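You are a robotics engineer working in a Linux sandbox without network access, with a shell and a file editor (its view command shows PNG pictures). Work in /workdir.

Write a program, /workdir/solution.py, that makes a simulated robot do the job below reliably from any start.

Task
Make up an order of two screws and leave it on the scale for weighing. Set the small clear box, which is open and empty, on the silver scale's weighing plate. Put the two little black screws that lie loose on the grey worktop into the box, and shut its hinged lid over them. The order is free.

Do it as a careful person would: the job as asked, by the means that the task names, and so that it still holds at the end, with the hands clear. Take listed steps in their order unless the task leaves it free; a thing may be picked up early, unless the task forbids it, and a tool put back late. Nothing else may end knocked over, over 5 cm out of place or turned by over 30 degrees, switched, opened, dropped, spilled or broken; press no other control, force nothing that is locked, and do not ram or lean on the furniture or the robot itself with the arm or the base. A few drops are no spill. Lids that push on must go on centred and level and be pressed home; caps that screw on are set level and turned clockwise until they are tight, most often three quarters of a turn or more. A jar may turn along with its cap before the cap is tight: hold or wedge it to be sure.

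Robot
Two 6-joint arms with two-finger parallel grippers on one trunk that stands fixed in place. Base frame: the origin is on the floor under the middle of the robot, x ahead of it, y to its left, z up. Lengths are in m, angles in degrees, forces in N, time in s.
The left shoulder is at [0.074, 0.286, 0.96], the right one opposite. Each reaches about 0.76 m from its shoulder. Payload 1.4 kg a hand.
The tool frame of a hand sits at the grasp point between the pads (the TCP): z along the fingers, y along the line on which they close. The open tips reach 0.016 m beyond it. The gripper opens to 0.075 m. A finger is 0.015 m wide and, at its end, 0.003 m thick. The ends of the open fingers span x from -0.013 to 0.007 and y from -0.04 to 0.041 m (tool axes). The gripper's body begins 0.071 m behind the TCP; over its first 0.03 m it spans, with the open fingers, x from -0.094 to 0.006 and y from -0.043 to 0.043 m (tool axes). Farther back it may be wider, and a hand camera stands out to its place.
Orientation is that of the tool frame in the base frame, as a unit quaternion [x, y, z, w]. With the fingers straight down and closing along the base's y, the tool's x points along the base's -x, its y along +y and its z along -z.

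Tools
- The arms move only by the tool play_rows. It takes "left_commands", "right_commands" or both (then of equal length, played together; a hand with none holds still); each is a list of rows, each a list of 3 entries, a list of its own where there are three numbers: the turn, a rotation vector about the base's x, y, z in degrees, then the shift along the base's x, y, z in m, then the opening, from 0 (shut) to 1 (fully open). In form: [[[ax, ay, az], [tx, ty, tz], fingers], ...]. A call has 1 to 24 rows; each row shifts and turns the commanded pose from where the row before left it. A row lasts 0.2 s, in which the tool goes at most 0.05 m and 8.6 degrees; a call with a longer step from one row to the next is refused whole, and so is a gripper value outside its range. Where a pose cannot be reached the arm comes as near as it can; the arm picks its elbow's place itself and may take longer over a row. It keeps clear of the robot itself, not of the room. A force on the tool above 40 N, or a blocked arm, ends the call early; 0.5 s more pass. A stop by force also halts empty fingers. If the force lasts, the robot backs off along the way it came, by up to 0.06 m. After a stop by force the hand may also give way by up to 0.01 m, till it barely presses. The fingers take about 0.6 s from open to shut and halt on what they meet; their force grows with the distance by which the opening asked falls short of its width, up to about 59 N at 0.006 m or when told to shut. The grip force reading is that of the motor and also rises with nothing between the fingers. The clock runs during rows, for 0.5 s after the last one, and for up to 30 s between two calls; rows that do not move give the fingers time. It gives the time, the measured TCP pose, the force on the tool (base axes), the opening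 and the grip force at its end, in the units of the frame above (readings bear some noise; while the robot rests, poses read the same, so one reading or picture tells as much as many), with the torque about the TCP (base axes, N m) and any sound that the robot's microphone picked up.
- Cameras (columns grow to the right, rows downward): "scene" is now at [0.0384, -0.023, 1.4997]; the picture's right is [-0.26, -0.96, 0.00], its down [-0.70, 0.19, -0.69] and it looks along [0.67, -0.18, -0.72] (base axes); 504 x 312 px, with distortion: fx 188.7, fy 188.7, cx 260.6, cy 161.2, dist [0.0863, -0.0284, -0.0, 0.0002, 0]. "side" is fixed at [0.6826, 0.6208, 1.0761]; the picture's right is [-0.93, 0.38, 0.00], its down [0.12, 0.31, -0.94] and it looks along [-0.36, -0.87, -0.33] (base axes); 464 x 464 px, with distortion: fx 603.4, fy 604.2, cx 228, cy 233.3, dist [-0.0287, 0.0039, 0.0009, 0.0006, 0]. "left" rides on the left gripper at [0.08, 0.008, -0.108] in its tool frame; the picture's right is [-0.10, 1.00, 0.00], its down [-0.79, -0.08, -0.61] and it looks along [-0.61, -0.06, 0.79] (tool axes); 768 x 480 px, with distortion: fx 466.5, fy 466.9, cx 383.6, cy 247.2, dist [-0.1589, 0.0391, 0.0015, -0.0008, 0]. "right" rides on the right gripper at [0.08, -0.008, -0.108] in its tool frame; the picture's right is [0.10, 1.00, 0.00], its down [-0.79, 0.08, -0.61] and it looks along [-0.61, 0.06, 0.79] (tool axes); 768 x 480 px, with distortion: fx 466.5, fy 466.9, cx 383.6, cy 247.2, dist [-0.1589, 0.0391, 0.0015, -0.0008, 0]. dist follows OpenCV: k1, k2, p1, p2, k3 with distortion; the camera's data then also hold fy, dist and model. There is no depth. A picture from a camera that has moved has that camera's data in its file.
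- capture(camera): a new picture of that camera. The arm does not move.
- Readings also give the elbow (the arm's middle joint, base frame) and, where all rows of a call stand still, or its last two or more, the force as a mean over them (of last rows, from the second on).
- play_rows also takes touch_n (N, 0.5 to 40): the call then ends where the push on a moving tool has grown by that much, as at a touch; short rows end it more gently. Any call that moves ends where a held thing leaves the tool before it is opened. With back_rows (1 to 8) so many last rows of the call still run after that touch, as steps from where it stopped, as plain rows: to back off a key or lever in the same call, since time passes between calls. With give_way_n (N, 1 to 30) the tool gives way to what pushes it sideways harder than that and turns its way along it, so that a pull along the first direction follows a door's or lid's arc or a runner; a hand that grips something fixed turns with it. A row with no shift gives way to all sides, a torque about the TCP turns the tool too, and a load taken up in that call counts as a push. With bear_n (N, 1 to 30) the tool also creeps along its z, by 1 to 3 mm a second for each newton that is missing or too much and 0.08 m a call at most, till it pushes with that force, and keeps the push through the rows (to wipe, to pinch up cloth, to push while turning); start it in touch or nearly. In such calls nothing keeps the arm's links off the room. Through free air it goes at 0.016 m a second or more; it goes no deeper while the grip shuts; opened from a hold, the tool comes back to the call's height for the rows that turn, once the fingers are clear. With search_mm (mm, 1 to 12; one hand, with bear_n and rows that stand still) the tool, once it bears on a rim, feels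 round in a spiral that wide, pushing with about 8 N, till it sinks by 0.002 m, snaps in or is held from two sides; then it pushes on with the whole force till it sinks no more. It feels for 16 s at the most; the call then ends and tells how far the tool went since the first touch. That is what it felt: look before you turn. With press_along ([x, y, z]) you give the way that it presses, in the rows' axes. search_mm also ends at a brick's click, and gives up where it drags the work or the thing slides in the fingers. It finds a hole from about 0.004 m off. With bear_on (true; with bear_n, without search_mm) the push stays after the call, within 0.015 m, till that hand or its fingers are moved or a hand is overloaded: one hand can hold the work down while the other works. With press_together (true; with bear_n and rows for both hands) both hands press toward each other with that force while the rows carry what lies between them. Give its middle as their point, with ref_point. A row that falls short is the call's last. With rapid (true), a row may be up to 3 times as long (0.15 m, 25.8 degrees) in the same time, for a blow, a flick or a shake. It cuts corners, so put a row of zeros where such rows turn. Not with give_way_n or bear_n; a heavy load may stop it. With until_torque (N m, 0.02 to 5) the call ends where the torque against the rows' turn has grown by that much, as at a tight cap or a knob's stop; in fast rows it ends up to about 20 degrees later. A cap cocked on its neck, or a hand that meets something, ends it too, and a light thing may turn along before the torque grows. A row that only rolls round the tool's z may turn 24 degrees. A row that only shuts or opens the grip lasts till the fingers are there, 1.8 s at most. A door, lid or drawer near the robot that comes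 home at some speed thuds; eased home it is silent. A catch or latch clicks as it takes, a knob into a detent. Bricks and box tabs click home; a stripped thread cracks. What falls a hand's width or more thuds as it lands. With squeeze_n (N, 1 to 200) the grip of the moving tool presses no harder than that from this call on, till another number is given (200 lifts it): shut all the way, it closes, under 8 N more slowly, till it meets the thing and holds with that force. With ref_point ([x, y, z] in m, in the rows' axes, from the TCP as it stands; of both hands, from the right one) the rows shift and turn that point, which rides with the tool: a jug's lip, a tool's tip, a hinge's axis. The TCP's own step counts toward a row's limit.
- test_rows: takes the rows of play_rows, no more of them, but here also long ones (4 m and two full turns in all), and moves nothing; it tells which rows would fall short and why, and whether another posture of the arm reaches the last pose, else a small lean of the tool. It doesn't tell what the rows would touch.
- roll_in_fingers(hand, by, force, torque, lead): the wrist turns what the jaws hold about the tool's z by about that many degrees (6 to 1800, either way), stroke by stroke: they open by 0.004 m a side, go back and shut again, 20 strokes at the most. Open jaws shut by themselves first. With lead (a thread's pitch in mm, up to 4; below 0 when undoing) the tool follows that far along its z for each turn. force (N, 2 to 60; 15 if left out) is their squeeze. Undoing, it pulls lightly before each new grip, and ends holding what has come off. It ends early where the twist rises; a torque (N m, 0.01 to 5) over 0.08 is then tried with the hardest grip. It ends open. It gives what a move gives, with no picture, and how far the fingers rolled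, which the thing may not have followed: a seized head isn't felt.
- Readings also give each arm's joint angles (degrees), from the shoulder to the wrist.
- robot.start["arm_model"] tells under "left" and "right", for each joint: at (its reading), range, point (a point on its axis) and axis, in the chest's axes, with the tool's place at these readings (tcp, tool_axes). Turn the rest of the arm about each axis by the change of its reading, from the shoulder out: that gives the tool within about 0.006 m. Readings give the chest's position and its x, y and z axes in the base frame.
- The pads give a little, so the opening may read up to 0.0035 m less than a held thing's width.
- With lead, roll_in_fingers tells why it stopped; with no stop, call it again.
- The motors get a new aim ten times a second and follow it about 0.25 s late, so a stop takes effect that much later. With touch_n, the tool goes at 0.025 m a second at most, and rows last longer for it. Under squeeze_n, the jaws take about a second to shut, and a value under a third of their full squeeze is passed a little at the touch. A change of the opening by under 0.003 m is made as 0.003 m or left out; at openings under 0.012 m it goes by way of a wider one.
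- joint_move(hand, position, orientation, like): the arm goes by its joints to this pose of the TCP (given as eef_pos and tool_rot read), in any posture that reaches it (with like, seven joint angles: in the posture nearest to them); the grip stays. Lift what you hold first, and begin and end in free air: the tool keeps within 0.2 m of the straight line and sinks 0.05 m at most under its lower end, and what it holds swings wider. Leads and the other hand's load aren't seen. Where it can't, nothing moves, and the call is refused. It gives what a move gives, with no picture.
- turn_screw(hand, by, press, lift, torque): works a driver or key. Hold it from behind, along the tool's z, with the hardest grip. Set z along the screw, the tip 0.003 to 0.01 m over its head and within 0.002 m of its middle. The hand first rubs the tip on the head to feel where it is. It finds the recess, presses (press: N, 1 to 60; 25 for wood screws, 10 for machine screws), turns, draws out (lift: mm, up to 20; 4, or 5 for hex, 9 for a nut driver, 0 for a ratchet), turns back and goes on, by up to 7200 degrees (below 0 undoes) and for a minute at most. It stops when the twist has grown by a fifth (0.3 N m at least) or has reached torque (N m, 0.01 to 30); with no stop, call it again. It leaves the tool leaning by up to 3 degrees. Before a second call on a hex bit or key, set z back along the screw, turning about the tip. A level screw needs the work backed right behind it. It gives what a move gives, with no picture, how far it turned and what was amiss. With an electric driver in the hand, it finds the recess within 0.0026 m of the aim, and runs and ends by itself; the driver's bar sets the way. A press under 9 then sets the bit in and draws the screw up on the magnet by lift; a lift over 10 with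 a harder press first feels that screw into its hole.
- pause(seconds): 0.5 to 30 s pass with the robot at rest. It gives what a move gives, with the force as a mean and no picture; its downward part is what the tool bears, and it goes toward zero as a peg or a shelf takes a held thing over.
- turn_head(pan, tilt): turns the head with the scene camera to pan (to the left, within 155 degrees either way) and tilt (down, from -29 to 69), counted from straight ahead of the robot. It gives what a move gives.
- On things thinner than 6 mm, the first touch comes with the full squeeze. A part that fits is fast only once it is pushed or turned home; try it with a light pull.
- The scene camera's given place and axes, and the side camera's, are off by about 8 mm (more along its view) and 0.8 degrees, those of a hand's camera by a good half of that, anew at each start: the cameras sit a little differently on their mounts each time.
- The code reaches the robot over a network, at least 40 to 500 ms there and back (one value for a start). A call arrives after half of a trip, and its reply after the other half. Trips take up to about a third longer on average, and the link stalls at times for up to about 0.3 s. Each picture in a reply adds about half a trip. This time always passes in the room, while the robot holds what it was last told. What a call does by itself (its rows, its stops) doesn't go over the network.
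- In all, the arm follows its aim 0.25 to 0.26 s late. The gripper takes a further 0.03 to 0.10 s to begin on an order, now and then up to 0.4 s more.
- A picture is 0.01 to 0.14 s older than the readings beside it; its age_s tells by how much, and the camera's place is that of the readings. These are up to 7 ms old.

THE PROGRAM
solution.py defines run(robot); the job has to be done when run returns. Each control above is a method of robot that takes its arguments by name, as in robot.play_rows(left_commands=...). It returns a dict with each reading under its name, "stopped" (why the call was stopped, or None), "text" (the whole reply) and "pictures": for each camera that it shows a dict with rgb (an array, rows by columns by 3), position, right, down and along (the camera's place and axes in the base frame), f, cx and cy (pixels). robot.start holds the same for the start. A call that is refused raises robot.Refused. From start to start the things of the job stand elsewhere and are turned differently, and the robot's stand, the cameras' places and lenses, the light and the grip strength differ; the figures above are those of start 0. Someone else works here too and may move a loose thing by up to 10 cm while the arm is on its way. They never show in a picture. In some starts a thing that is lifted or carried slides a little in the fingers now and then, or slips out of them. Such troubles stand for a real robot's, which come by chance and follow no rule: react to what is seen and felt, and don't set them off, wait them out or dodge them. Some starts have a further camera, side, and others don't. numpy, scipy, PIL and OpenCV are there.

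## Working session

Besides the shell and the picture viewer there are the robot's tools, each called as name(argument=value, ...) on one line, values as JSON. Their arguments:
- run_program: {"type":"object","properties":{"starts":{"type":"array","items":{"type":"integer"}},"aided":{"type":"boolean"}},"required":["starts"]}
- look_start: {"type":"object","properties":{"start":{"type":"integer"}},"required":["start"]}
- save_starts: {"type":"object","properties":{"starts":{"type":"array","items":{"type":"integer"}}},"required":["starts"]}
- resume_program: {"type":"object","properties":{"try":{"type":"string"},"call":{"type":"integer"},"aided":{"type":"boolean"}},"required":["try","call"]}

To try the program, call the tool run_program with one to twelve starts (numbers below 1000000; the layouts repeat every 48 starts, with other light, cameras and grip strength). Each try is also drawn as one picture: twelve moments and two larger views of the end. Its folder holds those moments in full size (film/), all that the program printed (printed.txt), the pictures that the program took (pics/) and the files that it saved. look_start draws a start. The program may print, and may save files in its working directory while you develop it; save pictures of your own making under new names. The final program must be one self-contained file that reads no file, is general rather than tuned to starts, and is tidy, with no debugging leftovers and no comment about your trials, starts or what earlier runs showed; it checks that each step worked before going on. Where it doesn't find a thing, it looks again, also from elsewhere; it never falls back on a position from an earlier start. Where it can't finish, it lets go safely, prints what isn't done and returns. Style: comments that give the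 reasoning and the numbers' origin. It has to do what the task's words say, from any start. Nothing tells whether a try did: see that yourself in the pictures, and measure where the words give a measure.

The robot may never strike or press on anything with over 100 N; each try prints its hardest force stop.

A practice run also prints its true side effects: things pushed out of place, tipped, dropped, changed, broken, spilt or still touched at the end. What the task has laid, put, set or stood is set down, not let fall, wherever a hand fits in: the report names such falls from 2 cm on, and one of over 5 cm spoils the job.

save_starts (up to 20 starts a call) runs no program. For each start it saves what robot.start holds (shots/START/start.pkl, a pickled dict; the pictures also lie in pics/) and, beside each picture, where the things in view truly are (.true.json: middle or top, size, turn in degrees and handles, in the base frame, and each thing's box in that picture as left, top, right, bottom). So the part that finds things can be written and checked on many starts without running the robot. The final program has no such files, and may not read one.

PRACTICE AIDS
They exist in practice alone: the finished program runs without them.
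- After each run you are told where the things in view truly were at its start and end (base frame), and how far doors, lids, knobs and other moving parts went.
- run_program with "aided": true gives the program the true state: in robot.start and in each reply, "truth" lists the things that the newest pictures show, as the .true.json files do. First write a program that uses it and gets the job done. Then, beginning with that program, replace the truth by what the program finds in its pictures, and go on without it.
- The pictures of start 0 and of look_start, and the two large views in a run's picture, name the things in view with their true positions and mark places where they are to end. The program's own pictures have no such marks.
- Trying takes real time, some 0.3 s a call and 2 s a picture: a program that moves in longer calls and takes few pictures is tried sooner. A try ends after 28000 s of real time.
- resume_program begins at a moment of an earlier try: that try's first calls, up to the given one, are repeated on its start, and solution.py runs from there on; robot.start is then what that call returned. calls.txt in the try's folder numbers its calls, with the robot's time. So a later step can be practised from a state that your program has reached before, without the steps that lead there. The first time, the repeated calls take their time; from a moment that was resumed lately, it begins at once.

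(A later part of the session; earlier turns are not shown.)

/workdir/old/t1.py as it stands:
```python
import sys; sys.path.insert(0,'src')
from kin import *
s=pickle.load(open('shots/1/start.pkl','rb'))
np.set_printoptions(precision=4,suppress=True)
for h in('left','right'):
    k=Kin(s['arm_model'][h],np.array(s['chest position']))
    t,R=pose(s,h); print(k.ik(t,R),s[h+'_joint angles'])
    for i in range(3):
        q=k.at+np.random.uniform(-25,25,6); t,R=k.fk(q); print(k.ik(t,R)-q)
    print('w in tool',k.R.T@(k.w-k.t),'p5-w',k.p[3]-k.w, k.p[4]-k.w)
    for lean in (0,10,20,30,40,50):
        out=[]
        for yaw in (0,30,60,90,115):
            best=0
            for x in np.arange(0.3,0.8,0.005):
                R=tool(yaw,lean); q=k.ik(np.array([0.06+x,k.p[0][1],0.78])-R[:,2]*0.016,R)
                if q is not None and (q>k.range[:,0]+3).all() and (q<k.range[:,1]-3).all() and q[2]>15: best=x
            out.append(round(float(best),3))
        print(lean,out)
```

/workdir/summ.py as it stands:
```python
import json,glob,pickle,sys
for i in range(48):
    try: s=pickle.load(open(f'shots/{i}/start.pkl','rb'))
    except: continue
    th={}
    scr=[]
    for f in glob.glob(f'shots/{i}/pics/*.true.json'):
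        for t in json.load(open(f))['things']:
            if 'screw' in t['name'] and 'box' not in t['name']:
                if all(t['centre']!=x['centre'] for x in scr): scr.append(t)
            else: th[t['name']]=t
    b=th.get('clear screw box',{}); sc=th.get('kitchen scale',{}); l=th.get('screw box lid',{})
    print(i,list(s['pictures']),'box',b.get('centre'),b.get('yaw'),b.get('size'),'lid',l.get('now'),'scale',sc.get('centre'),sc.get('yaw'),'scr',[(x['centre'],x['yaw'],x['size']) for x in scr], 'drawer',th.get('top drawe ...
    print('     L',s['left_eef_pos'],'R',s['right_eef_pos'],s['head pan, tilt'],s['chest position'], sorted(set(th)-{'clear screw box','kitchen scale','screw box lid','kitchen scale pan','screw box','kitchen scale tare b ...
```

```bash
cd /workdir; cat src/c_find.py; cat dev.py; cat src/kin.py; cat mont.py
```

```text
PLATE = TOP + 0.018
SCALE_HALF = np.array([0.110, 0.085])
PAN_MIDDLE = np.array([0.018, 0.0, 0.0])
BOX_HALF = np.array([0.0305, 0.0165])
BOX_HEIGHT = 0.011
HINGE = np.array([0.0, 0.017, 0.012])
LID_WIDTH = 0.034
LID_OPEN = 150.0
SCREW_AXIS = 0.0025


class Place:
    """Where a thing stands: the point under its middle, and its turn about the vertical."""

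    def __init__(self, x, y, z, yaw, score=0.0):
        self.point, self.yaw, self.score = np.array([x, y, z]), wrap(yaw), score
        self.axes = turn([0, 0, yaw])

    def to_world(self, points):
        return np.asarray(points) @ self.axes.T + self.point

    def to_local(self, points):
        return (np.asarray(points) - self.point) @ self.axes


def along_lines(corners, spacing, closed=True):
    """Points along a polygon's sides, each with the side's direction (rows of six)."""
    corners = np.array(corners, float)
    rows = []
    for a, b in zip(corners, np.roll(corners, -1, 0) if closed else corners[1:]):
        count = max(1, round(norm(b - a) / spacing))
        rows += [np.r_[a + (b - a) * (k + 0.5) / count, (b - a) / norm(b - a)] for k in range(count)]
    return np.array(rows)


def rectangle(half, z, middle=(0, 0)):
    return [(middle[0] + i * half[0], middle[1] + j * half[1], z) for i, j in ((1, 1), (-1, 1), (-1, -1), (1, -1))]


def scale_outline(spacing):
    radius = 0.02
    angles = np.radians([90 * k + a for k in range(4) for a in (0, 30, 60, 90)])
    middles = np.repeat(rectangle(SCALE_HALF - radius, 0), 4, axis=0)
    ring = np.radians(np.arange(0, 360, 45))
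    return np.r_[along_lines(middles + radius * np.c_[np.cos(angles), np.sin(angles), 0 * angles], spacing * 2),
                 along_lines(rectangle((0.0125, 0.0305), 0, (-0.086, 0)), spacing),
                 along_lines([-0.086, -0.055, 0] + 0.0085 * np.c_[np.cos(ring), np.sin(ring), 0 * ring], spacing)]


def lid_point(angle, out, along=0.0):
    """A point of the lid, so far out from the hinge, in the box's own axes."""
    return HINGE + [along, -out * np.cos(np.radians(angle)), out * np.sin(np.radians(angle))]


def tray_outline(spacing):
    return np.r_[along_lines(rectangle(BOX_HALF, BOX_HEIGHT - 0.0005), spacing),
                 along_lines(rectangle(BOX_HALF, 0.0008), spacing * 1.5)]


def lid_outline(angle, spacing):
    corners = [lid_point(angle, out, side * BOX_HALF[0])
               for out, side in ((0.001, 1), (LID_WIDTH, 1), (LID_WIDTH, -1), (0.001, -1))]
    return along_lines(corners, spacing, closed=False)


def edge_field(view, distance):
    """Edges as complex numbers: strength up to 1, angle twice the edge's direction."""
    smooth = blur(view.grey, np.clip(0.0008 * view.focal / distance, 1.0, 2.5))
    slope = cv2.Sobel(smooth, -1, 1, 0) / 8 + 1j * cv2.Sobel(smooth, -1, 0, 1) / 8
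    return -slope ** 2 / (np.abs(slope) ** 2 + 0.025 ** 2) * view.free


def ridge_field(view, distance):
    """The same for thin pale lines, as the clear box's edges are."""
    sigma = np.clip(0.0005 * view.focal / distance, 1.1, 2.2)
    colours = np.log(view.rgb.astype(np.float32) + 10)
    smooth = blur(colours @ np.float32(RIDGE_MIX), sigma)
    xx, yy, xy = (cv2.Sobel(smooth, -1, *order) * sigma ** 2 / 4 for order in ((2, 0), (0, 2), (1, 1)))
    field = (xx - yy) + 2j * xy
    strength = np.clip(np.minimum(-(xx + yy), np.abs(field)), 0, None)
    return field / (np.abs(field) + 1e-6) * np.tanh(strength / RIDGE_FULL) * view.free
RIDGE_MIX=[-0.5,0.0,1.0]; RIDGE_FULL=0.02


class Evidence:
    """How well lines in space agree with the edges or ridges of some pictures."""

    def __init__(self, views, field_of, near):
        self.views = views
        fields = [field_of(v, norm(v.place - near)) for v in views]
        self.fields = [np.dstack([f.real, f.imag, v.free]).astype(np.float32) for f, v in zip(fields, views)]

    def at(self, points, directions):
        """Agreement (-1 to 1) of each line piece, and the number of pictures that show it."""
        total, shown = 0, 0
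        for view, field in zip(self.views, self.fields):
            pixels = view.project(points)
            step = view.project(points + 0.001 * directions) - pixels
            step = step[..., 0] + 1j * step[..., 1]
            values = np.stack([sample(field[..., k], pixels) for k in range(3)], -1)
            total = total + ((values[..., 0] + 1j * values[..., 1]) * np.conj(step) / (step + 1e-9)).real
            shown = shown + values[..., 2]
        return total, shown

    def score(self, outline, place):
        total, shown = self.at(place.to_world(outline[:, :3]), outline[:, 3:] @ place.axes.T)
        return np.mean((total - 0.1 * shown) / np.maximum(shown, 1) ** 0.7) / max(shown.max(), 1) ** 0.3

    def refine(self, outline, place):
        z = place.point[2]
        best, score = climb(lambda p: self.score(outline, Place(p[0], p[1], z, p[2])),
                            [*place.point[:2], place.yaw], [0.001, 0.001, 1.5])
        return Place(best[0], best[1], z, best[2], score)

    def search(self, outline, low, high, z, yaws, cell, keep=5):
        """The likeliest places of an outline whose middle lies between two corners of the floor plan."""
        border = int(np.linalg.norm(outline[:, :2], axis=1).max() / cell) + 2
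        xs, ys = (np.arange(a - border * cell, b + border * cell, cell) for a, b in zip(low, high))
        plan = np.dstack([*np.meshgrid(xs, ys), np.zeros((len(ys), len(xs)))]).astype(np.float32)
        fields = [blur(f, 0.8) for f in self.fields]
        layers, maps = {}, {}

        def agreement(height, heading, rise):
            if height not in layers:
                points = plan + np.float32([0, 0, z + height * 0.002])
                layers[height] = []
                for view, field in zip(self.views, fields):
                    pixels = view.project(points)
                    steps = [(view.project(points + 0.002 * e) - pixels).view(np.complex64)[..., 0]
                             for e in np.eye(3, dtype=np.float32)]
                    layers[height].append((cv2.remap(field, pixels, None, cv2.INTER_LINEAR), steps))
            if (height, heading, rise) not in maps:
                direction = turn([0, 0, heading * 15]) @ turn([0, -rise * 15, 0])[:, 0]
                total, shown = 0, 0
                for values, steps in layers[height]:
                    step = sum(float(d) * s for d, s in zip(direction, steps))
                    total = total + ((values[..., 0] + 1j * values[..., 1]) * np.conj(step) / (step + 1e-9)).real
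                    shown = shown + values[..., 2]
                maps[height, heading, rise] = total / np.maximum(shown, 1) ** 0.7
            return maps[height, heading, rise]

        rows, columns = len(ys) - 2 * border, len(xs) - 2 * border
        found = []
        for yaw in yaws:
            axes, total = turn([0, 0, yaw]), np.zeros((rows, columns), np.float32)
            for point, direction in zip(outline[:, :3] @ axes.T, outline[:, 3:] @ axes.T):
                rise = round(np.degrees(np.arcsin(direction[2])) / 15)
                heading = round(np.degrees(np.arctan2(direction[1], direction[0])) / 15) % (24 if rise else 12)
                j, i = np.round(point[:2] / cell).astype(int) + border
                total += agreement(round(point[2] / 0.002), heading, rise)[i:i + rows, j:j + columns]
            _, peak, _, (j, i) = cv2.minMaxLoc(total)
            found.append(Place(xs[j + border], ys[i + border], z, yaw, peak))
        distinct = []
        for place in sorted(found, key=lambda p: -p.score):
            if all(norm(place.point - p.point) > 4 * cell or abs(wrap(place.yaw - p.yaw)) > 10 for p in distinct):
                distinct.append(place)
        return distinct[:keep]


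WORK_LOW, WORK_HIGH = np.array([0.28, -0.34]), np.array([0.76, 0.36])


def find_scale(views):
    evidence = Evidence(views, edge_field, np.array([0.5, 0, PLATE]))
    guesses = evidence.search(scale_outline(0.008), WORK_LOW + 0.08, WORK_HIGH - 0.08, PLATE, range(0, 360, 3), 0.002)
    return max((evidence.refine(scale_outline(0.004), g) for g in guesses), key=lambda p: p.score)


def box_outline(angle, spacing):
    return np.r_[tray_outline(spacing), lid_outline(angle, spacing)]


def find_box(views, low, high, z, yaws=range(0, 360, 4), angle=LID_OPEN, cell=0.0015):
    evidence = Evidence(views, ridge_field, np.r_[(low + high) / 2, z])
    guesses = evidence.search(box_outline(angle, 0.006), low, high, z, yaws, cell)
    return sorted((evidence.refine(box_outline(angle, 0.003), g) for g in guesses), key=lambda p: -p.score)


def find_cabinet(views, scale):
    """A point on the foot of the blue cabinet's front, and the front's outward normal."""
    feet = []
    for view in views:
        colours = blur(np.log(view.rgb.astype(np.float32) + 6), 1.0)
        blue = cv2.remap(colours[..., 2] - colours[..., 0], view.project(GRID_POINTS), None, cv2.INTER_LINEAR)
        if view.matches < 60:
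            continue
        blue = (blue > np.median(blue[view.worktop]) + 0.35) & view.seen & ~hidden_by_scale(view, scale, GRID_POINTS, 0.004)
        blue = cv2.erode(blue.astype(np.uint8), np.ones((9, 3), np.uint8)) > 0
        rows = np.flatnonzero(blue.any(1))[::4]
        feet += [(GRID_X[0, j], GRID_Y[i, 0]) for i, j in zip(rows, blue[rows].argmax(1))]
    if len(feet) < 15:
        return None
    feet, best = np.array(feet), (0, None, None)
    for angle in np.radians(np.arange(-30, 30.1, 0.5)):
        normal = -np.array([np.cos(angle), np.sin(angle)])
        depth = np.sort(-feet @ normal)
        support = np.searchsorted(depth, depth + 0.005) - np.arange(len(depth)) * 1.5
        if support.max() > best[0]:
            best = support.max(), np.r_[-normal * depth[support.argmax()], TOP], np.r_[normal, 0]
    return best[1:] if best[0] >= 12 else None


def scale_distance(scale, points):
    """How far points lie outside the scale's rounded footprint (negative inside)."""
    beyond = np.abs(scale.to_local(points)[..., :2]) - (SCALE_HALF - 0.02)
    return np.linalg.norm(np.maximum(beyond, 0), axis=-1) + np.minimum(beyond.max(-1), 0) - 0.02


def hidden_by_scale(view, scale, points, margin):
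    """Whether worktop points lie under the scale or, as this view looks, behind it."""
    raised = view.place + (points - view.place) * (view.place[2] - PLATE) / (view.place[2] - points[..., 2:])
    return np.minimum(scale_distance(scale, points), scale_distance(scale, raised)) < margin


def darkness(view):
    """How much darker each pixel is than its surroundings, from 0 to 1."""
    bright = blur(view.rgb.astype(np.float32).mean(2), 0.8)
    small = cv2.resize(np.clip(bright, 0, 255).astype(np.uint8), None, fx=0.5, fy=0.5, interpolation=cv2.INTER_AREA)
    around = cv2.resize(cv2.medianBlur(small, 41), bright.shape[::-1]).astype(np.float32)
    return np.clip(1 - (bright + 2) / (around + 2), 0, 1)


def screw_shape(view, place, origin, size, fine=3):
    """A lying M3 x 8 screw's silhouette in a window of the picture."""
    ring = np.radians(np.arange(0, 360, 30))
    shape = np.zeros((size * fine, size * fine), np.uint8)
    for ends, radius in (((-0.0055, -0.0025), 0.00275), ((-0.0025, 0.0055), 0.0015)):
        points = [(x, radius * np.cos(a), SCREW_AXIS - 0.1 * x + radius * np.sin(a)) for x in ends for a in ring]
        pixels = (view.project(place.to_world(points)) - origin + 0.5) * fine - 0.5
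        cv2.fillConvexPoly(shape, cv2.convexHull(np.round(pixels).astype(np.int32)), 255)
    return blur(cv2.resize(shape, (size, size), interpolation=cv2.INTER_AREA).astype(np.float32) / 255, 1.0)


def fit_screw(view, dark, pixel, z):
    """The screw that best explains a dark spot; its score is the likeness, up to 1."""
    point = view.back_project([pixel], z + SCREW_AXIS)[0]
    half = int(0.009 * view.focal / norm(point - view.place)) + 3
    slack = half // 3 + 1
    origin = np.round(pixel) - half
    window = cv2.getRectSubPix(dark, (2 * (half + slack) + 1,) * 2, tuple(origin + half))
    best = None
    for yaws in (np.arange(0, 360, 20), np.array([-10, -5, 5, 10])):
        for yaw in yaws + (best.yaw if best else 0):
            shape = screw_shape(view, Place(*point[:2], z, yaw), origin, 2 * half + 1)
            _, likeness, _, shift = cv2.minMaxLoc(cv2.matchTemplate(window, shape, cv2.TM_CCOEFF_NORMED))
            if best is None or likeness > best.score:
                middle = view.back_project([pixel + np.array(shift) - slack], z + SCREW_AXIS)[0]
                best = Place(*middle[:2], z, yaw, likeness)
    return best


def spot_screws(view, z, allowed):
    """Screws that one picture shows on the level z, at points that pass the test given."""
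    dark = darkness(view)
    count, labels, stats, middles = cv2.connectedComponentsWithStats((dark > 0.4).astype(np.uint8))
    found = []
    if count > 1:
        points = view.back_project(middles[1:], z + SCREW_AXIS)
        for k in np.flatnonzero(allowed(points)) + 1:
            left, top, width, height, area = stats[k]
            pixel_size = norm(points[k - 1] - view.place) / view.focal
            window = np.s_[max(top - 2, 0):top + height + 2, max(left - 2, 0):left + width + 2]
            whole = min(left, top) > 1 and view.free[window].shape == (height + 4, width + 4) and view.free[window].all()
            if whole and 8e-6 < area * pixel_size ** 2 < 9e-5 and max(width, height) * pixel_size < 0.018:
                found.append(fit_screw(view, dark, middles[k], z))
    return [screw for screw in found if screw.score > 0.5]
import pickle,sys,time,glob,os
from mont import mont
for f in sorted(glob.glob('src/[a-y]_*.py')): exec(compile(open(f).read(),f,'exec'))
np.set_printoptions(precision=2,suppress=True,linewidth=220)
def rpose(r,h): return np.array(r[h+'_eef_pos']),Rotation.from_quat(r[h+'_tool_rot']).as_matrix()
def calibs(s): return {h:Calibration(Kinematics(s['arm_model'][h],np.array(s['chest position'])),s['pictures'][h],*rpose(s,h)) for h in('left','right')}
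def load006(n):
    L=pickle.load(open(f'runs/006_start{n}/log.pkl','rb')); s=pickle.load(open(f'shots/{n}/start.pkl','rb'))
    P=pickle.load(open(f'runs/006_start{n}/poses.pkl','rb')); C=calibs(s)
    for h in C: C[h].errors,C[h].tip_seen=P[-1][h]
    V=[View(e['pic'],C[e['cam']],e['read'][e['cam']+'_finger_gap']) for e in L]
    for v,p in zip(V,P): v.place,v.axes,v.matches=p
    return L,V,C
def ortho(V,z,xr,yr,res,grid=0.02):
    X,Y=np.meshgrid(np.arange(*xr,res),np.arange(*yr,res)); P=np.dstack([X,Y,np.full_like(X,z)]).astype(np.float32)
    acc=0;w=0
    for v in V:
        uv=v.project(P); m=cv2.remap(v.free,uv,None,0).astype(float)[...,None]
        acc=acc+m*cv2.remap(v.rgb[...,::-1].copy(),uv,None,cv2.INTER_CUBIC); w=w+m
    im=(255*(acc/np.maximum(w,1)/255)**0.7).astype(np.uint8)
    if grid:
        for x in np.arange(np.ceil(xr[0]/grid)*grid,xr[1]-res,grid):
            for y in np.arange(np.ceil(yr[0]/grid)*grid,yr[1]-res,grid):
                cv2.circle(im,(int(round((x-xr[0])/res)),int(round((y-yr[0])/res))),1,(0,0,255) if abs(x*10-round(x*10))<1e-6 or abs(y*10-round(y*10))<1e-6 else (0,255,0),-1)
    return im
def overlay(v,P,size=400,span=0.06,c=None,gamma=0.7):
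    X=P.mean(0) if c is None else c; m=v.project(X); w=span*v.focal/np.linalg.norm(X-v.place); k=size/2/w
    A=np.array([[k,0,size/2-k*m[0]],[0,k,size/2-k*m[1]]])
    im=cv2.warpAffine((255*(v.rgb[...,::-1]/255.)**gamma).astype(np.uint8),A,(size,size),flags=cv2.INTER_CUBIC)
    for p in v.project(P): cv2.circle(im,tuple(np.round(A@np.r_[p,1]).astype(int)),1,(0,0,255),-1)
    return im
def ps(p): return f'({p.point[0]:.4f},{p.point[1]:.4f},{p.yaw:.1f}; {p.score:.2f})'
import numpy as np, pickle, time
from scipy.spatial.transform import Rotation as Rot
def rot(axis,deg): return Rot.from_rotvec(np.radians(deg)*np.asarray(axis,float)/np.linalg.norm(axis)).as_matrix()
def angle_about(axis,a,b):
    a=a-axis*(a@axis); b=b-axis*(b@axis)
    return np.degrees(np.arctan2(axis@np.cross(a,b),a@b))
DOWN=np.diag([-1.,1,-1])
def tool(yaw,lean=0,side=0):
    return rot([0,0,1],yaw)@rot([1,0,0],side)@rot([0,1,0],-lean)@DOWN
class Kin:
    def __init__(s,m,chest):
        k=[0,1,3,4,5,6]
        s.at=np.array(m['at'])[k]; s.range=np.array(m['range'])[k]
        s.p=np.array(m['point'])[k]+chest; a=np.array(m['axis'])[k]; s.a=a/np.linalg.norm(a,axis=1)[:,None]
        s.t=np.array(m['tcp'])+chest; s.R=Rot.from_matrix(np.array(m['tool_axes']).T).as_matrix()
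        s.w=s.p[5]+s.a[5]*((s.p[4]-s.p[5])@s.a[5])
    def frames(s,q):
        R=np.eye(3);t=np.zeros(3);out=[]
        for p,a,d in zip(s.p,s.a,q-s.at):
            Q=rot(a,d); t=t+R@(p-Q@p); R=R@Q; out.append((R,t))
        return out
    def fk(s,q):
        R,t=s.frames(q)[-1]; return R@s.t+t,R@s.R
    def ik(s,t,R):
        G=R@s.R.T; w=t+G@(s.w-s.t); a,p=s.a,s.p; n=a[1]
        d1=angle_about(a[0],s.w-p[0],w-p[0]); R1=rot(a[0],d1)
        w=R1.T@(w-p[0])+p[0]; G=R1.T@G; z=G@a[5]
        x=np.cross(n,z); x/=np.linalg.norm(x); x*=np.sign(np.cross(n,a[5])@a[4])
        pitch=angle_about(n,a[4],x); Rp=rot(n,pitch)
        d5=angle_about(a[4],a[5],Rp.T@z)
        d6=angle_about(a[5],a[4],rot(a[4],d5).T@Rp.T@G@a[4])
        flat=lambda v:v-n*(v@n)
        goal=flat(w-Rp@(s.w-p[3])-p[1]); u=flat(p[2]-p[1]); f=flat(p[3]-p[2])
        c=(goal@goal-u@u-f@f)/(2*np.linalg.norm(u)*np.linalg.norm(f))
        if abs(c)>1: return None
        b0=angle_about(n,u,f); d3=np.sign(b0)*np.degrees(np.arccos(c))-b0
        d2=angle_about(n,u+rot(n,d3)@f,goal)
        return s.at+np.array([d1,d2,d3,pitch-d2-d3,d5,d6])
def pose(r,h): return np.array(r[h+'_eef_pos']),Rot.from_quat(r[h+'_tool_rot']).as_matrix()
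class Bot:
    def __init__(s,robot):
        s.r=robot; s.last=robot.start; s.log=[]
        s.grip={'left':1.0,'right':1.0}
        s.kin={h:Kin(robot.start['arm_model'][h],np.array(robot.start['chest position'])) for h in s.grip}
    def pose(s,h): return pose(s.last,h)
    def move(s,h,t=None,R=None,grip=None,step=0.035,n=1,**kw):
        t0,R0=s.pose(h)
        d=np.zeros(3) if t is None else np.asarray(t)-t0
        w=np.zeros(3) if R is None else Rot.from_matrix(R@R0.T).as_rotvec(degrees=True)
        return s.rel(h,d,w,grip,step,n,**kw)
    def rel(s,h,d,w=(0,0,0),grip=None,step=0.035,n=1,**kw):
        d=np.array(d,float);w=np.array(w,float)
        if grip is not None: s.grip[h]=grip
        n=int(max(n,np.ceil(np.linalg.norm(d)/step),np.ceil(np.linalg.norm(w)/7)))
        rows=[[list(w/n),list(d/n),s.grip[h]]]*n
        while rows:
            s.last=s.r.play_rows(**{h+'_commands':rows[:24]},**kw); rows=rows[24:]
            if s.last['stopped']: print('STOP',s.last['stopped']); break
        return s.last
    def snap(s,cam,tag=''):
        r=s.r.capture(camera=cam); p=r['pictures'][cam]
        s.log.append(dict(cam=cam,tag=tag,pic=p,truth=r.get('truth'),read={k:v for k,v in s.last.items() if k not in('pictures','truth','arm_model')}))
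        return p
    def show(s,h,tag=''):
        r=s.last; print(tag,r['time_s'],r[h+'_eef_pos'],r[h+'_contact_force'],r[h+'_finger_gap'],r[h+'_finger_force'],r[h+'_joint angles'],r['stopped'])
    def save(s): pickle.dump(s.log,open('log.pkl','wb'))
import cv2,numpy as np,sys
def mont(fs,out,cols,scale=1.0,labels=None):
    ims=[cv2.imread(f) if isinstance(f,str) else f for f in fs]
    ims=[cv2.resize(i,None,fx=scale,fy=scale,interpolation=cv2.INTER_AREA if scale<1 else cv2.INTER_CUBIC) for i in ims]
    h=max(i.shape[0] for i in ims);w=max(i.shape[1] for i in ims)
    rows=(len(ims)+cols-1)//cols
    M=np.zeros((rows*h,cols*w,3),np.uint8)
    for k,i in enumerate(ims):
        r,c=divmod(k,cols);M[r*h:r*h+i.shape[0],c*w:c*w+i.shape[1]]=i
        if labels: cv2.putText(M,str(labels[k]),(c*w+3,r*h+14),0,0.5,(0,255,255),1)
    cv2.imwrite(out,M)
if __name__=='__main__':
    mont(sys.argv[4:],sys.argv[1],int(sys.argv[2]),float(sys.argv[3]),[f.split('/')[-1] for f in sys.argv[4:]])
```

View /workdir/start0/pics/000_side.png

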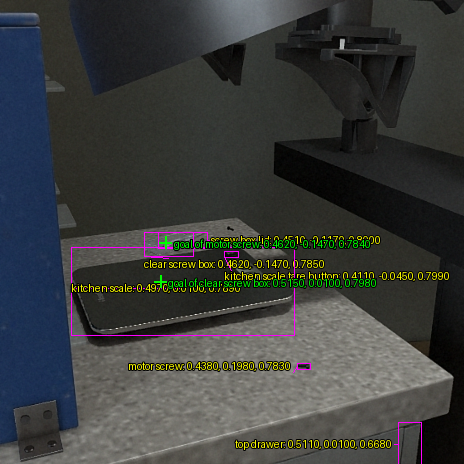

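```bash
cd /workdir; cat solution.py | tail -40; cat t1.py; python3 summ.py | head -60; ls runs; cat shots/0/pics/*scene.true.json 2>/dev/null | head -80 || ls shots/0
```

```text
            if s.last['stopped']: print('STOP',s.last['stopped']); break
        return s.last
    def snap(s,cam,tag=''):
        r=s.r.capture(camera=cam); p=r['pictures'][cam]
        s.log.append(dict(cam=cam,tag=tag,pic=p,truth=r.get('truth'),read={k:v for k,v in s.last.items() if k not in('pictures','truth','arm_model')}))
        return p
    def show(s,h,tag=''):
        r=s.last; print(tag,r['time_s'],r[h+'_eef_pos'],r[h+'_contact_force'],r[h+'_finger_gap'],r[h+'_finger_force'],r[h+'_joint angles'],r['stopped'])
    def save(s): pickle.dump(s.log,open('log.pkl','wb'))
def thing(tr,name): return [t for t in tr if t['name']==name]
TIP=np.array([0.006,0,0.016])
def run(robot):
    b=Bot(robot); tr=robot.start['truth']
    sc=np.array(thing(tr,'kitchen scale')[0]['centre']); bx=np.array(thing(tr,'clear screw box')[0]['centre'])
    b.move('left',[0.28,0.30,0.98],tool(0,0))
    def at(h,tip,R,tag,grip=None):
        b.move(h,np.array(tip)-R@TIP,R,grip=grip); b.move(h,np.array(tip)-R@TIP,R); b.show(h,tag); b.snap(h,tag)
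    at('right',[0.33,-0.16,0.95],tool(0,-5),'s0')
    at('right',[0.33,-0.16,0.95],tool(0,-5),'s0c',0.0)
    at('right',[0.40,-0.08,0.93],tool(10,0),'s1')
    at('right',[0.40,0.03,0.93],tool(20,0),'s2')
    at('right',[0.42,-0.12,0.93],tool(90,-25),'s3')
    at('right',[0.44,-0.18,0.87],tool(0,5),'s4',1.0)
    for z in (0.88,0.84,0.82):
        at('right',[bx[0]-0.01,bx[1],z],tool(10,35),'b%.2f'%z,0.5)
    at('right',[sc[0]-0.02,sc[1],0.88],tool(30,35),'sc')
    at('right',[sc[0]-0.02,sc[1],0.83],tool(30,35),'sc')
    at('right',[sc[0]-0.05,sc[1]-0.14,0.86],tool(10,20),'t0',0.3)
    at('right',[sc[0]-0.05,sc[1]-0.14,0.80],tool(10,20),'t1')
    b.rel('right',[0,0,-0.04],step=0.002,touch_n=3); b.show('right','touch'); b.snap('right','touch')
    b.rel('right',[0,0,0.005]); b.show('right','up'); b.snap('right','up')
    b.rel('right',[0,0,0.12])
    b.move('right',[0.28,-0.30,0.98],tool(0,0))
    at('left',[0.33,0.16,0.95],tool(0,-5),'s0')
    at('left',[0.33,0.16,0.95],tool(0,-5),'s0c',0.0)
    at('left',[0.40,0.12,0.93],tool(-10,0),'s1')
    at('left',[0.44,0.22,0.87],tool(0,5),'s4',1.0)
    at('left',[sc[0]-0.02,sc[1],0.88],tool(-30,30),'sc',0.3)
    at('left',[sc[0]-0.02,sc[1],0.83],tool(-30,30),'sc')
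    b.save()
exec(open('dev.py').read())
for n in (8,21,43):
    L=pickle.load(open(f'runs/006_start{n}/log.pkl','rb')); s=pickle.load(open(f'shots/{n}/start.pkl','rb'))
    C=calibs(s); mk=lambda e:View(e['pic'],C[e['cam']],e['read'][e['cam']+'_finger_gap'])
    t=time.time()
    for h,ii in (('right',(0,5,7)),('left',(15,18,19))):
        t0=C[h].tip_seen.copy(); q=measure_fingertips([mk(L[i]) for i in ii]); print(h,q,(C[h].tip_seen-t0)*1000,end=' | ')
    print(time.time()-t); t=time.time()
    V=[mk(e) for e in L]; M=WorktopMap(list(C.values())); first=[0,2,5,15,17,18]
    M.begin([V[i] for i in first]); print('begin',time.time()-t,[V[i].matches for i in first]); t=time.time()
    for i in range(len(L)):
        if i in first: continue
        V[i]=v=mk(L[i]); p0,a0=v.place.copy(),v.axes.copy(); M.add(v)
        tip=lambda p,a:p+a@v.calibration.tip_seen
        pp=v.predicted(v.calibration.errors)
        if n==8 or i in(6,9,13,19): print(L[i]['tag'],v.matches,'tip surprise',(tip(v.place,v.axes)-tip(p0,a0))*1000,turn_of(v.axes@a0.T),'resid',(tip(v.place,v.axes)-tip(*pp))*1000,turn_of(v.axes@pp[1].T))
    print('add',time.time()-t); t=time.time()
    z0=[v.place[2] for v in V]; M.adjust(V); print('full',time.time()-t,'dz',np.array([v.place[2] for v in V]-np.array(z0))[[0,5,13,18]]*1000)
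    for c in C.values(): print(c.errors[:13],c.errors[13:]*1000)
    pickle.dump([(v.place,v.axes,v.matches) for v in V]+[{h:(c.errors,c.tip_seen) for h,c in C.items()}],open(f'runs/006_start{n}/poses.pkl','wb'))
0 ['scene', 'right', 'left', 'side'] box [0.462, -0.147, 0.785] 20.0 [0.062, 0.034, 0.011] lid 150.0 scale [0.497, 0.01, 0.789] -90.0 scr [([0.355, -0.183, 0.783], 120.0, [0.011, 0.005, 0.006]), ([0.438, 0.198, 0.783], -37.0, [0.011, 0.005, 0.006])] drawer [[0.312, 0.01, 0.68]] [-1.0, 0.0, 0.0]
     L [0.2714, 0.0366, 0.9851] R [0.2287, -0.4967, 0.9825] [-15.3, 46.2] [0.0001, -0.0, 0.9599] []
1 ['scene', 'right', 'left', 'side'] box [0.586, -0.057, 0.785] -160.0 [0.062, 0.034, 0.011] lid 150.0 scale [0.56, 0.089, 0.789] -90.0 scr [([0.537, -0.197, 0.783], -89.0, [0.011, 0.005, 0.006]), ([0.547, 0.21, 0.783], -28.0, [0.011, 0.005, 0.006])] drawer None None
     L [0.304, 0.1353, 0.9844] R [0.3076, -0.1278, 0.9844] [20.1, 60.8] [-0.0001, -0.0001, 0.9598] []
2 ['scene', 'right', 'left', 'side'] box [0.553, -0.19, 0.785] 24.0 [0.062, 0.034, 0.011] lid 150.0 scale [0.46, 0.082, 0.789] -90.0 scr [([0.428, -0.153, 0.783], -141.0, [0.011, 0.005, 0.006]), ([0.382, 0.199, 0.783], -141.0, [0.011, 0.005, 0.006]), ([0.688, 0.155, 0.892], -70.0, [0.011, 0.005, 0.006])] drawer [[0.312, 0.01, 0.68]] [-1.0, 0.0, 0.0]
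     L [0.2624, 0.0822, 0.9845] R [0.3236, -0.2274, 0.9845] [-2.3, 48.5] [0.0001, -0.0, 0.96] []
3 ['scene', 'right', 'left', 'side'] box [0.6, -0.083, 0.785] 78.0 [0.062, 0.034, 0.011] lid 150.0 scale [0.51, 0.113, 0.789] -90.0 scr [([0.48, -0.125, 0.783], -117.0, [0.011, 0.005, 0.006]), ([0.558, 0.264, 0.783], 77.0, [0.011, 0.005, 0.006])] drawer [[0.362, 0.06, 0.68]] [-1.0, 0.0, 0.0]
     L [0.3179, 0.1069, 0.9842] R [0.2925, -0.1617, 0.984] [28.9, 52.4] [-0.0, -0.0, 0.96] []
4 ['scene', 'right', 'left', 'side'] box [0.587, -0.064, 0.785] 20.0 [0.062, 0.034, 0.011] lid 150.0 scale [0.46, 0.088, 0.789] -90.0 scr [([0.41, -0.116, 0.783], -87.0, [0.011, 0.005, 0.006]), ([0.332, 0.225, 0.783], 129.0, [0.011, 0.005, 0.006]), ([0.688, 0.155, 0.892], -70.0, [0.011, 0.005, 0.006])] drawer [[0.312, 0.01, 0.68]] [-1.0, 0.0, 0.0]
     L [0.3039, 0.1362, 0.9848] R [0.297, -0.1495, 1.015] [-12.1, 62.4] [-0.0, -0.0002, 0.9601] []
5 ['scene', 'right', 'left', 'side'] box [0.58, -0.126, 0.785] 130.0 [0.062, 0.034, 0.011] lid 150.0 scale [0.51, 0.079, 0.789] -90.0 scr [([0.46, -0.05, 0.783], -42.0, [0.011, 0.005, 0.006]), ([0.534, 0.198, 0.783], -138.0, [0.011, 0.005, 0.006])] drawer [[0.362, 0.01, 0.68]] [-1.0, 0.0, 0.0]
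     L [0.2616, 0.0765, 0.9847] R [0.2454, -0.4812, 0.9828] [23.3, 67.2] [-0.0, 0.0001, 0.96] []
6 ['scene', 'right', 'left', 'side'] box [0.574, -0.136, 0.785] -157.0 [0.062, 0.034, 0.011] lid 150.0 scale [0.548, 0.06, 0.789] -90.0 scr [([0.483, -0.097, 0.783], -149.0, [0.011, 0.005, 0.006]), ([0.407, 0.296, 0.783], -40.0, [0.011, 0.005, 0.006])] drawer [[0.362, 0.06, 0.68]] [-1.0, 0.0, 0.0]
     L [0.3137, 0.1148, 0.985] R [0.3336, -0.2067, 0.9847] [-7.9, 62.8] [-0.0, -0.0, 0.96] []
7 ['scene', 'right', 'left', 'side'] box [0.53, -0.173, 0.785] 89.0 [0.062, 0.034, 0.011] lid 150.0 scale [0.56, 0.035, 0.789] -90.0 scr [([0.449, -0.212, 0.783], 104.0, [0.011, 0.005, 0.006]), ([0.658, 0.202, 0.783], -104.0, [0.011, 0.005, 0.006])] drawer None None
     L [0.2697, 0.045, 0.9847] R [0.337, -0.2033, 0.9842] [-6.5, 60.5] [-0.0002, -0.0001, 0.96] []
8 ['scene', 'right', 'left', 'side'] box [0.55, -0.114, 0.785] -5.0 [0.062, 0.034, 0.011] lid 150.0 scale [0.556, 0.01, 0.789] -90.0 scr [([0.447, -0.112, 0.783], 153.0, [0.011, 0.005, 0.006]), ([0.452, 0.131, 0.783], -107.0, [0.011, 0.005, 0.006])] drawer [[0.362, 0.01, 0.68]] [-1.0, 0.0, 0.0]
     L [0.2651, 0.0688, 0.9846] R [0.2478, -0.1157, 1.0246] [4.4, 47.7] [-0.0, -0.0, 0.96] []
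9 ['scene', 'right', 'left', 'side'] box [0.656, -0.186, 0.785] -175.0 [0.062, 0.034, 0.011] lid 150.0 scale [0.56, 0.042, 0.789] -90.0 scr [([0.587, -0.198, 0.783], -43.0, [0.011, 0.005, 0.006]), ([0.482, 0.176, 0.783], 87.0, [0.011, 0.005, 0.006])] drawer None None
     L [0.261, 0.0786, 0.9847] R [0.3062, -0.2484, 0.9842] [-2.1, 49.9] [-0.0001, -0.0001, 0.9599] []
10 ['scene', 'right', 'left', 'side'] box [0.599, -0.069, 0.785] 114.0 [0.062, 0.034, 0.011] lid 150.0 scale [0.51, 0.081, 0.789] -90.0 scr [([0.458, -0.036, 0.783], -143.0, [0.011, 0.005, 0.006]), ([0.433, 0.245, 0.783], 10.0, [0.011, 0.005, 0.006])] drawer [[0.362, 0.01, 0.68]] [-1.0, 0.0, 0.0]
     L [0.3012, 0.1434, 1.0252] R [0.3051, -0.132, 0.9847] [27.1, 45.6] [0.0001, 0.0001, 0.9599] []
11 ['scene', 'right', 'left', 'side'] box [0.512, -0.121, 0.785] -75.0 [0.062, 0.034, 0.011] lid 150.0 scale [0.52, 0.01, 0.789] -90.0 scr [([0.507, -0.211, 0.783], -79.0, [0.011, 0.005, 0.006])] drawer None None
     L [0.2599, 0.0797, 0.9845] R [0.3367, -0.2053, 0.9842] [19.9, 43.1] [-0.0, 0.0003, 0.96] []
12 ['scene', 'right', 'left', 'side'] box [0.584, -0.212, 0.785] -179.0 [0.062, 0.034, 0.011] lid 150.0 scale [0.491, -0.04, 0.789] -90.0 scr [([0.327, -0.245, 0.783], 97.0, [0.011, 0.005, 0.006]), ([0.33, 0.051, 0.783], -28.0, [0.011, 0.005, 0.006])] drawer [[0.312, -0.04, 0.68]] [-1.0, 0.0, 0.0]
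     L [0.2721, -0.0017, 0.986] R [0.2996, -0.2532, 1.0047] [-20.5, 51.9] [-0.0001, -0.0002, 0.96] []
13 ['scene', 'right', 'left', 'side'] box [0.595, -0.194, 0.785] 91.0 [0.062, 0.034, 0.011] lid 150.0 scale [0.55, 0.01, 0.789] -90.0 scr [([0.386, -0.139, 0.783], -147.0, [0.011, 0.005, 0.006]), ([0.397, 0.228, 0.783], 67.0, [0.011, 0.005, 0.006])] drawer [[0.362, 0.01, 0.68]] [-1.0, 0.0, 0.0]
     L [0.2718, 0.0348, 1.0072] R [0.321, -0.2282, 1.0157] [7.2, 62.5] [-0.0001, 0.0001, 0.9599] []
14 ['scene', 'right', 'left', 'side'] box [0.529, -0.14, 0.785] 155.0 [0.062, 0.034, 0.011] lid 150.0 scale [0.529, 0.01, 0.789] -90.0 scr [([0.488, -0.209, 0.783], 69.0, [0.011, 0.005, 0.006]), ([0.528, 0.127, 0.783], 144.0, [0.011, 0.005, 0.006])] drawer [[0.412, 0.01, 0.68]] [-1.0, 0.0, 0.0]
     L [0.3203, 0.1021, 0.9846] R [0.2882, -0.1695, 0.9847] [-16.5, 55.5] [0.0002, 0.0002, 0.9597] []
15 ['scene', 'right', 'left', 'side'] box [0.623, -0.045, 0.785] 70.0 [0.062, 0.034, 0.011] lid 150.0 scale [0.56, 0.097, 0.789] -90.0 scr [([0.472, -0.095, 0.783], 77.0, [0.011, 0.005, 0.006]), ([0.524, 0.245, 0.783], 139.0, [0.011, 0.005, 0.006])] drawer [[0.412, 0.06, 0.68]] [-1.0, 0.0, 0.0]
     L [0.3148, 0.1071, 0.9853] R [0.3042, -0.1345, 1.0109] [26.1, 65.6] [0.0, -0.0001, 0.9601] []
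16 ['scene', 'right', 'left', 'side'] box [0.442, 0.009, 0.785] -7.0 [0.062, 0.034, 0.011] lid 150.0 scale [0.46, 0.137, 0.789] -90.0 scr [([0.433, -0.106, 0.783], 150.0, [0.011, 0.005, 0.006]), ([0.489, 0.267, 0.783], -27.0, [0.011, 0.005, 0.006])] drawer [[0.312, 0.06, 0.68]] [-1.0, 0.0, 0.0]
     L [0.2796, 0.1815, 1.0151] R [0.3114, -0.1141, 0.9857] [-10.8, 47.1] [0.0, 0.0001, 0.9603] []
17 ['scene', 'right', 'left', 'side'] box [0.565, -0.138, 0.785] 168.0 [0.062, 0.034, 0.011] lid 150.0 scale [0.568, 0.06, 0.789] -90.0 scr [([0.39, -0.096, 0.783], -79.0, [0.011, 0.005, 0.006]), ([0.478, 0.199, 0.783], 105.0, [0.011, 0.005, 0.006])] drawer None None
     L [0.2622, 0.0801, 1.0134] R [0.2908, -0.1643, 0.9843] [6.4, 57.9] [-0.0, 0.0001, 0.9602] []
18 ['scene', 'right', 'left', 'side'] box [0.536, -0.184, 0.785] 41.0 [0.062, 0.034, 0.011] lid 150.0 scale [0.604, 0.095, 0.789] -135.0 scr [([0.451, 0.088, 0.783], 51.0, [0.011, 0.005, 0.006]), ([0.644, 0.242, 0.783], 110.0, [0.011, 0.005, 0.006])] drawer None None
     L [0.2616, 0.0824, 1.0117] R [0.2439, -0.4838, 0.9832] [1.0, 62.2] [0.0, -0.0001, 0.96] []
19 ['scene', 'right', 'left', 'side'] box [0.555, -0.217, 0.785] 75.0 [0.062, 0.034, 0.011] lid 150.0 scale [0.598, -0.04, 0.789] -90.0 scr [([0.469, -0.219, 0.783], -10.0, [0.011, 0.005, 0.006]), ([0.588, 0.154, 0.783], 45.0, [0.011, 0.005, 0.006])] drawer None None
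     L [0.2674, 0.0579, 0.9849] R [0.3055, -0.2496, 1.0162] [5.1, 57.9] [-0.0001, -0.0, 0.96] []
20 ['scene', 'right', 'left', 'side'] box [0.509, -0.178, 0.785] -168.0 [0.062, 0.034, 0.011] lid 150.0 scale [0.56, 0.034, 0.789] -90.0 scr [([0.515, -0.24, 0.783], 40.0, [0.011, 0.005, 0.006]), ([0.588, 0.166, 0.783], -64.0, [0.011, 0.005, 0.006])] drawer None None
     L [0.27, 0.0451, 0.9848] R [0.3225, -0.2278, 1.0084] [-12.0, 42.1] [0.0001, -0.0, 0.96] []
21 ['scene', 'right', 'left', 'side'] box [0.573, -0.174, 0.785] 110.0 [0.062, 0.034, 0.011] lid 150.0 scale [0.56, 0.078, 0.789] -90.0 scr [([0.51, -0.185, 0.783], 110.0, [0.011, 0.005, 0.006]), ([0.491, 0.205, 0.783], -18.0, [0.011, 0.005, 0.006])] drawer None None
     L [0.2682, 0.0543, 0.9847] R [0.287, -0.17, 0.9842] [5.6, 46.1] [0.0003, 0.0001, 0.9602] []
22 ['scene', 'right', 'left', 'side'] box [0.462, -0.041, 0.785] -94.0 [0.062, 0.034, 0.011] lid 150.0 scale [0.46, 0.091, 0.789] -90.0 scr [([0.381, -0.017, 0.783], -122.0, [0.011, 0.005, 0.006]), ([0.412, 0.22, 0.783], -29.0, [0.011, 0.005, 0.006])] drawer [[0.312, 0.01, 0.68]] [-1.0, 0.0, 0.0]
     L [0.2922, 0.1607, 0.9847] R [0.3074, -0.129, 0.985] [30.5, 65.4] [-0.0001, -0.0001, 0.9599] []
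23 ['scene', 'right', 'left', 'side'] box [0.541, -0.142, 0.785] 160.0 [0.062, 0.034, 0.011] lid 150.0 scale [0.51, 0.073, 0.789] -90.0 scr [([0.413, -0.134, 0.783], -145.0, [0.011, 0.005, 0.006]), ([0.381, 0.172, 0.783], 69.0, [0.011, 0.005, 0.006])] drawer [[0.362, 0.01, 0.68]] [-1.0, 0.0, 0.0]
     L [0.2641, 0.0722, 0.9843] R [0.3134, -0.2388, 1.0248] [-3.6, 51.5] [-0.0001, -0.0002, 0.9599] []
24 ['scene', 'right', 'left', 'side'] box [0.534, -0.112, 0.785] -47.0 [0.062, 0.034, 0.011] lid 150.0 scale [0.538, 0.06, 0.789] -90.0 scr [([0.376, -0.18, 0.783], 34.0, [0.011, 0.005, 0.006]), ([0.475, 0.3, 0.783], 36.0, [0.011, 0.005, 0.006])] drawer [[0.362, 0.06, 0.68]] [-1.0, 0.0, 0.0]
     L [0.3168, 0.1072, 0.98] R [0.2813, -0.1775, 1.0278] [14.6, 55.5] [0.0001, -0.0, 0.96] []
25 ['scene', 'right', 'left', 'side'] box [0.539, -0.228, 0.785] 168.0 [0.062, 0.034, 0.011] lid 150.0 scale [0.46, -0.079, 0.789] -90.0 scr [([0.354, -0.259, 0.783], -172.0, [0.011, 0.005, 0.006]), ([0.496, 0.122, 0.783], -59.0, [0.011, 0.005, 0.006]), ([0.688, 0.105, 0.892], -70.0, [0.011, 0.005, 0.006])] drawer [[0.312, -0.04, 0.68]] [-1.0, 0.0, 0.0]
     L [0.2712, 0.0374, 0.985] R [0.2836, -0.2736, 0.984] [-10.8, 56.8] [-0.0001, 0.0001, 0.9599] []
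26 ['scene', 'right', 'left', 'side'] box [0.571, -0.195, 0.785] -73.0 [0.062, 0.034, 0.011] lid 150.0 scale [0.56, -0.033, 0.789] -90.0 scr [([0.426, -0.189, 0.783], -55.0, [0.011, 0.005, 0.006]), ([0.526, 0.195, 0.783], 41.0, [0.011, 0.005, 0.006])] drawer None None
     L [0.2685, 0.0526, 1.0138] R [0.3062, -0.245, 0.984] [-2.2, 52.3] [0.0, -0.0001, 0.9598] []
27 ['scene', 'right', 'left', 'side'] box [0.591, -0.205, 0.785] -132.0 [0.062, 0.034, 0.011] lid 150.0 scale [0.563, 0.01, 0.789] -90.0 scr [([0.536, -0.193, 0.783], 50.0, [0.011, 0.005, 0.006]), ([0.393, 0.173, 0.783], -56.0, [0.011, 0.005, 0.006])] drawer [[0.362, 0.01, 0.68]] [-1.0, 0.0, 0.0]
     L [0.2653, 0.062, 0.9854] R [0.2815, -0.1791, 1.0125] [-14.5, 50.4] [0.0, -0.0001, 0.96] []
28 ['scene', 'right', 'left', 'side'] box [0.571, -0.139, 0.785] -135.0 [0.062, 0.034, 0.011] lid 150.0 scale [0.51, 0.048, 0.789] -90.0 scr [([0.519, -0.181, 0.783], 102.0, [0.011, 0.005, 0.006]), ([0.446, 0.187, 0.783], -18.0, [0.011, 0.005, 0.006])] drawer None None
     L [0.2697, 0.0462, 1.0118] R [0.2857, -0.1721, 1.0323] [-9.1, 62.5] [-0.0001, 0.0001, 0.96] []
29 ['scene', 'right', 'left', 'side'] box [0.607, -0.065, 0.785] 5.0 [0.062, 0.034, 0.011] lid 150.0 scale [0.56, 0.056, 0.789] -90.0 scr [([0.453, -0.207, 0.783], -19.0, [0.011, 0.005, 0.006]), ([0.47, 0.215, 0.783], -47.0, [0.011, 0.005, 0.006])] drawer None None
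     L [0.3027, 0.1408, 0.9847] R [0.2983, -0.1485, 0.9843] [-4.2, 52.1] [-0.0, 0.0001, 0.9599] []
004_start2
005_start9
006_start21
006_start43
006_start8
{"time_s": 0.0, "things": [{"name": "clear screw box", "centre": [0.462, -0.147, 0.785], "size": [0.062, 0.034, 0.011], "yaw": 20.0, "tilt": 0, "foot_top_z": [0.78, 0.791], "box": [257, 197, 272, 211]}, {"name": "kitchen scale pan", "top": [0.515, 0.01, 0.798], "size": [0.146, 0.14], "yaw": -90.0}, {"name": "motor screw", "centre": [0.355, -0.183, 0.783], "size": [0.011, 0.005, 0.006], "yaw": 120.0, "tilt": 0, "foot_top_z": [0.78, 0.786]}, {"name": "screw box", "top": [0.462, -0.147, 0.784], "size": [0.056, 0.028], "yaw": 20.0}, {"name": "motor screw", "centre": [0.438, 0.198, 0.783], "size": [0.011, 0.005, 0.006], "yaw": -37.0, "tilt": 0, "foot_top_z": [0.78, 0.786]}, {"name": "screw box lid", "centre": [0.451, -0.117, 0.8], "handles": [[0.446, -0.102, 0.81]], "moves": "turns", "axis": [-0.94, -0.34, 0.0], "pivot": [0.456, -0.131, 0.792], "now": 150.0, "shut_open": [0.0, 150.0], "box": [252, 200, 265, 213]}, {"name": "kitchen scale tare button", "centre": [0.411, -0.045, 0.799], "handles": [[0.411, -0.045, 0.801]], "moves": "slides", "axis": [0.0, 0.0, -1.0], "now": -0.0, "shut_open": [0.0, 0.002]}, {"name": "kitchen scale", "centre": [0.497, 0.01, 0.789], "size": [0.17, 0.22, 0.018], "yaw": -90.0, "tilt": 0, "foot_top_z": [0.78, 0.798], "box": [214, 181, 251, 233]}, {"name": "top drawer", "centre": [0.511, 0.01, 0.668], "handles": [[0.312, 0.01, 0.68]], "moves": "slides", "axis": [-1.0, 0.0, 0.0], "now": 0.0, "shut_open": [0.0, 0.365], "box": [172, 237, 291, 274]}, {"name": "top second parts cabinet drawer", "centre": [0.715, 0.058, 1.015], "handles": [[0.632, 0.058, 1.032]], "moves": "slides", "axis": [-1.0, 0.0, 0.0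], "now": 0.0, "shut_open": [0.0, 0.125], "box": [185, 131, 214, 152]}, {"name": "middle second parts cabinet drawer", "centre": [0.715, 0.058, 0.917], "handles": [[0.632, 0.058, 0.934]], "moves": "slides", "axis": [-1.0, 0.0, 0.0], "now": 0.0, "shut_open": [0.0, 0.125], "box": [202, 151, 217, 160]}, {"name": "top third parts cabinet drawer", "centre": [0.715, -0.039, 1.015], "handles": [[0.632, -0.039, 1.032]], "moves": "slides", "axis": [-1.0, 0.0, 0.0], "now": 0.0, "shut_open": [0.0, 0.125], "box": [212, 127, 238, 148]}]}Exception ignored on flushing sys.stdout:
BrokenPipeError: [Errno 32] Broken pipe
```

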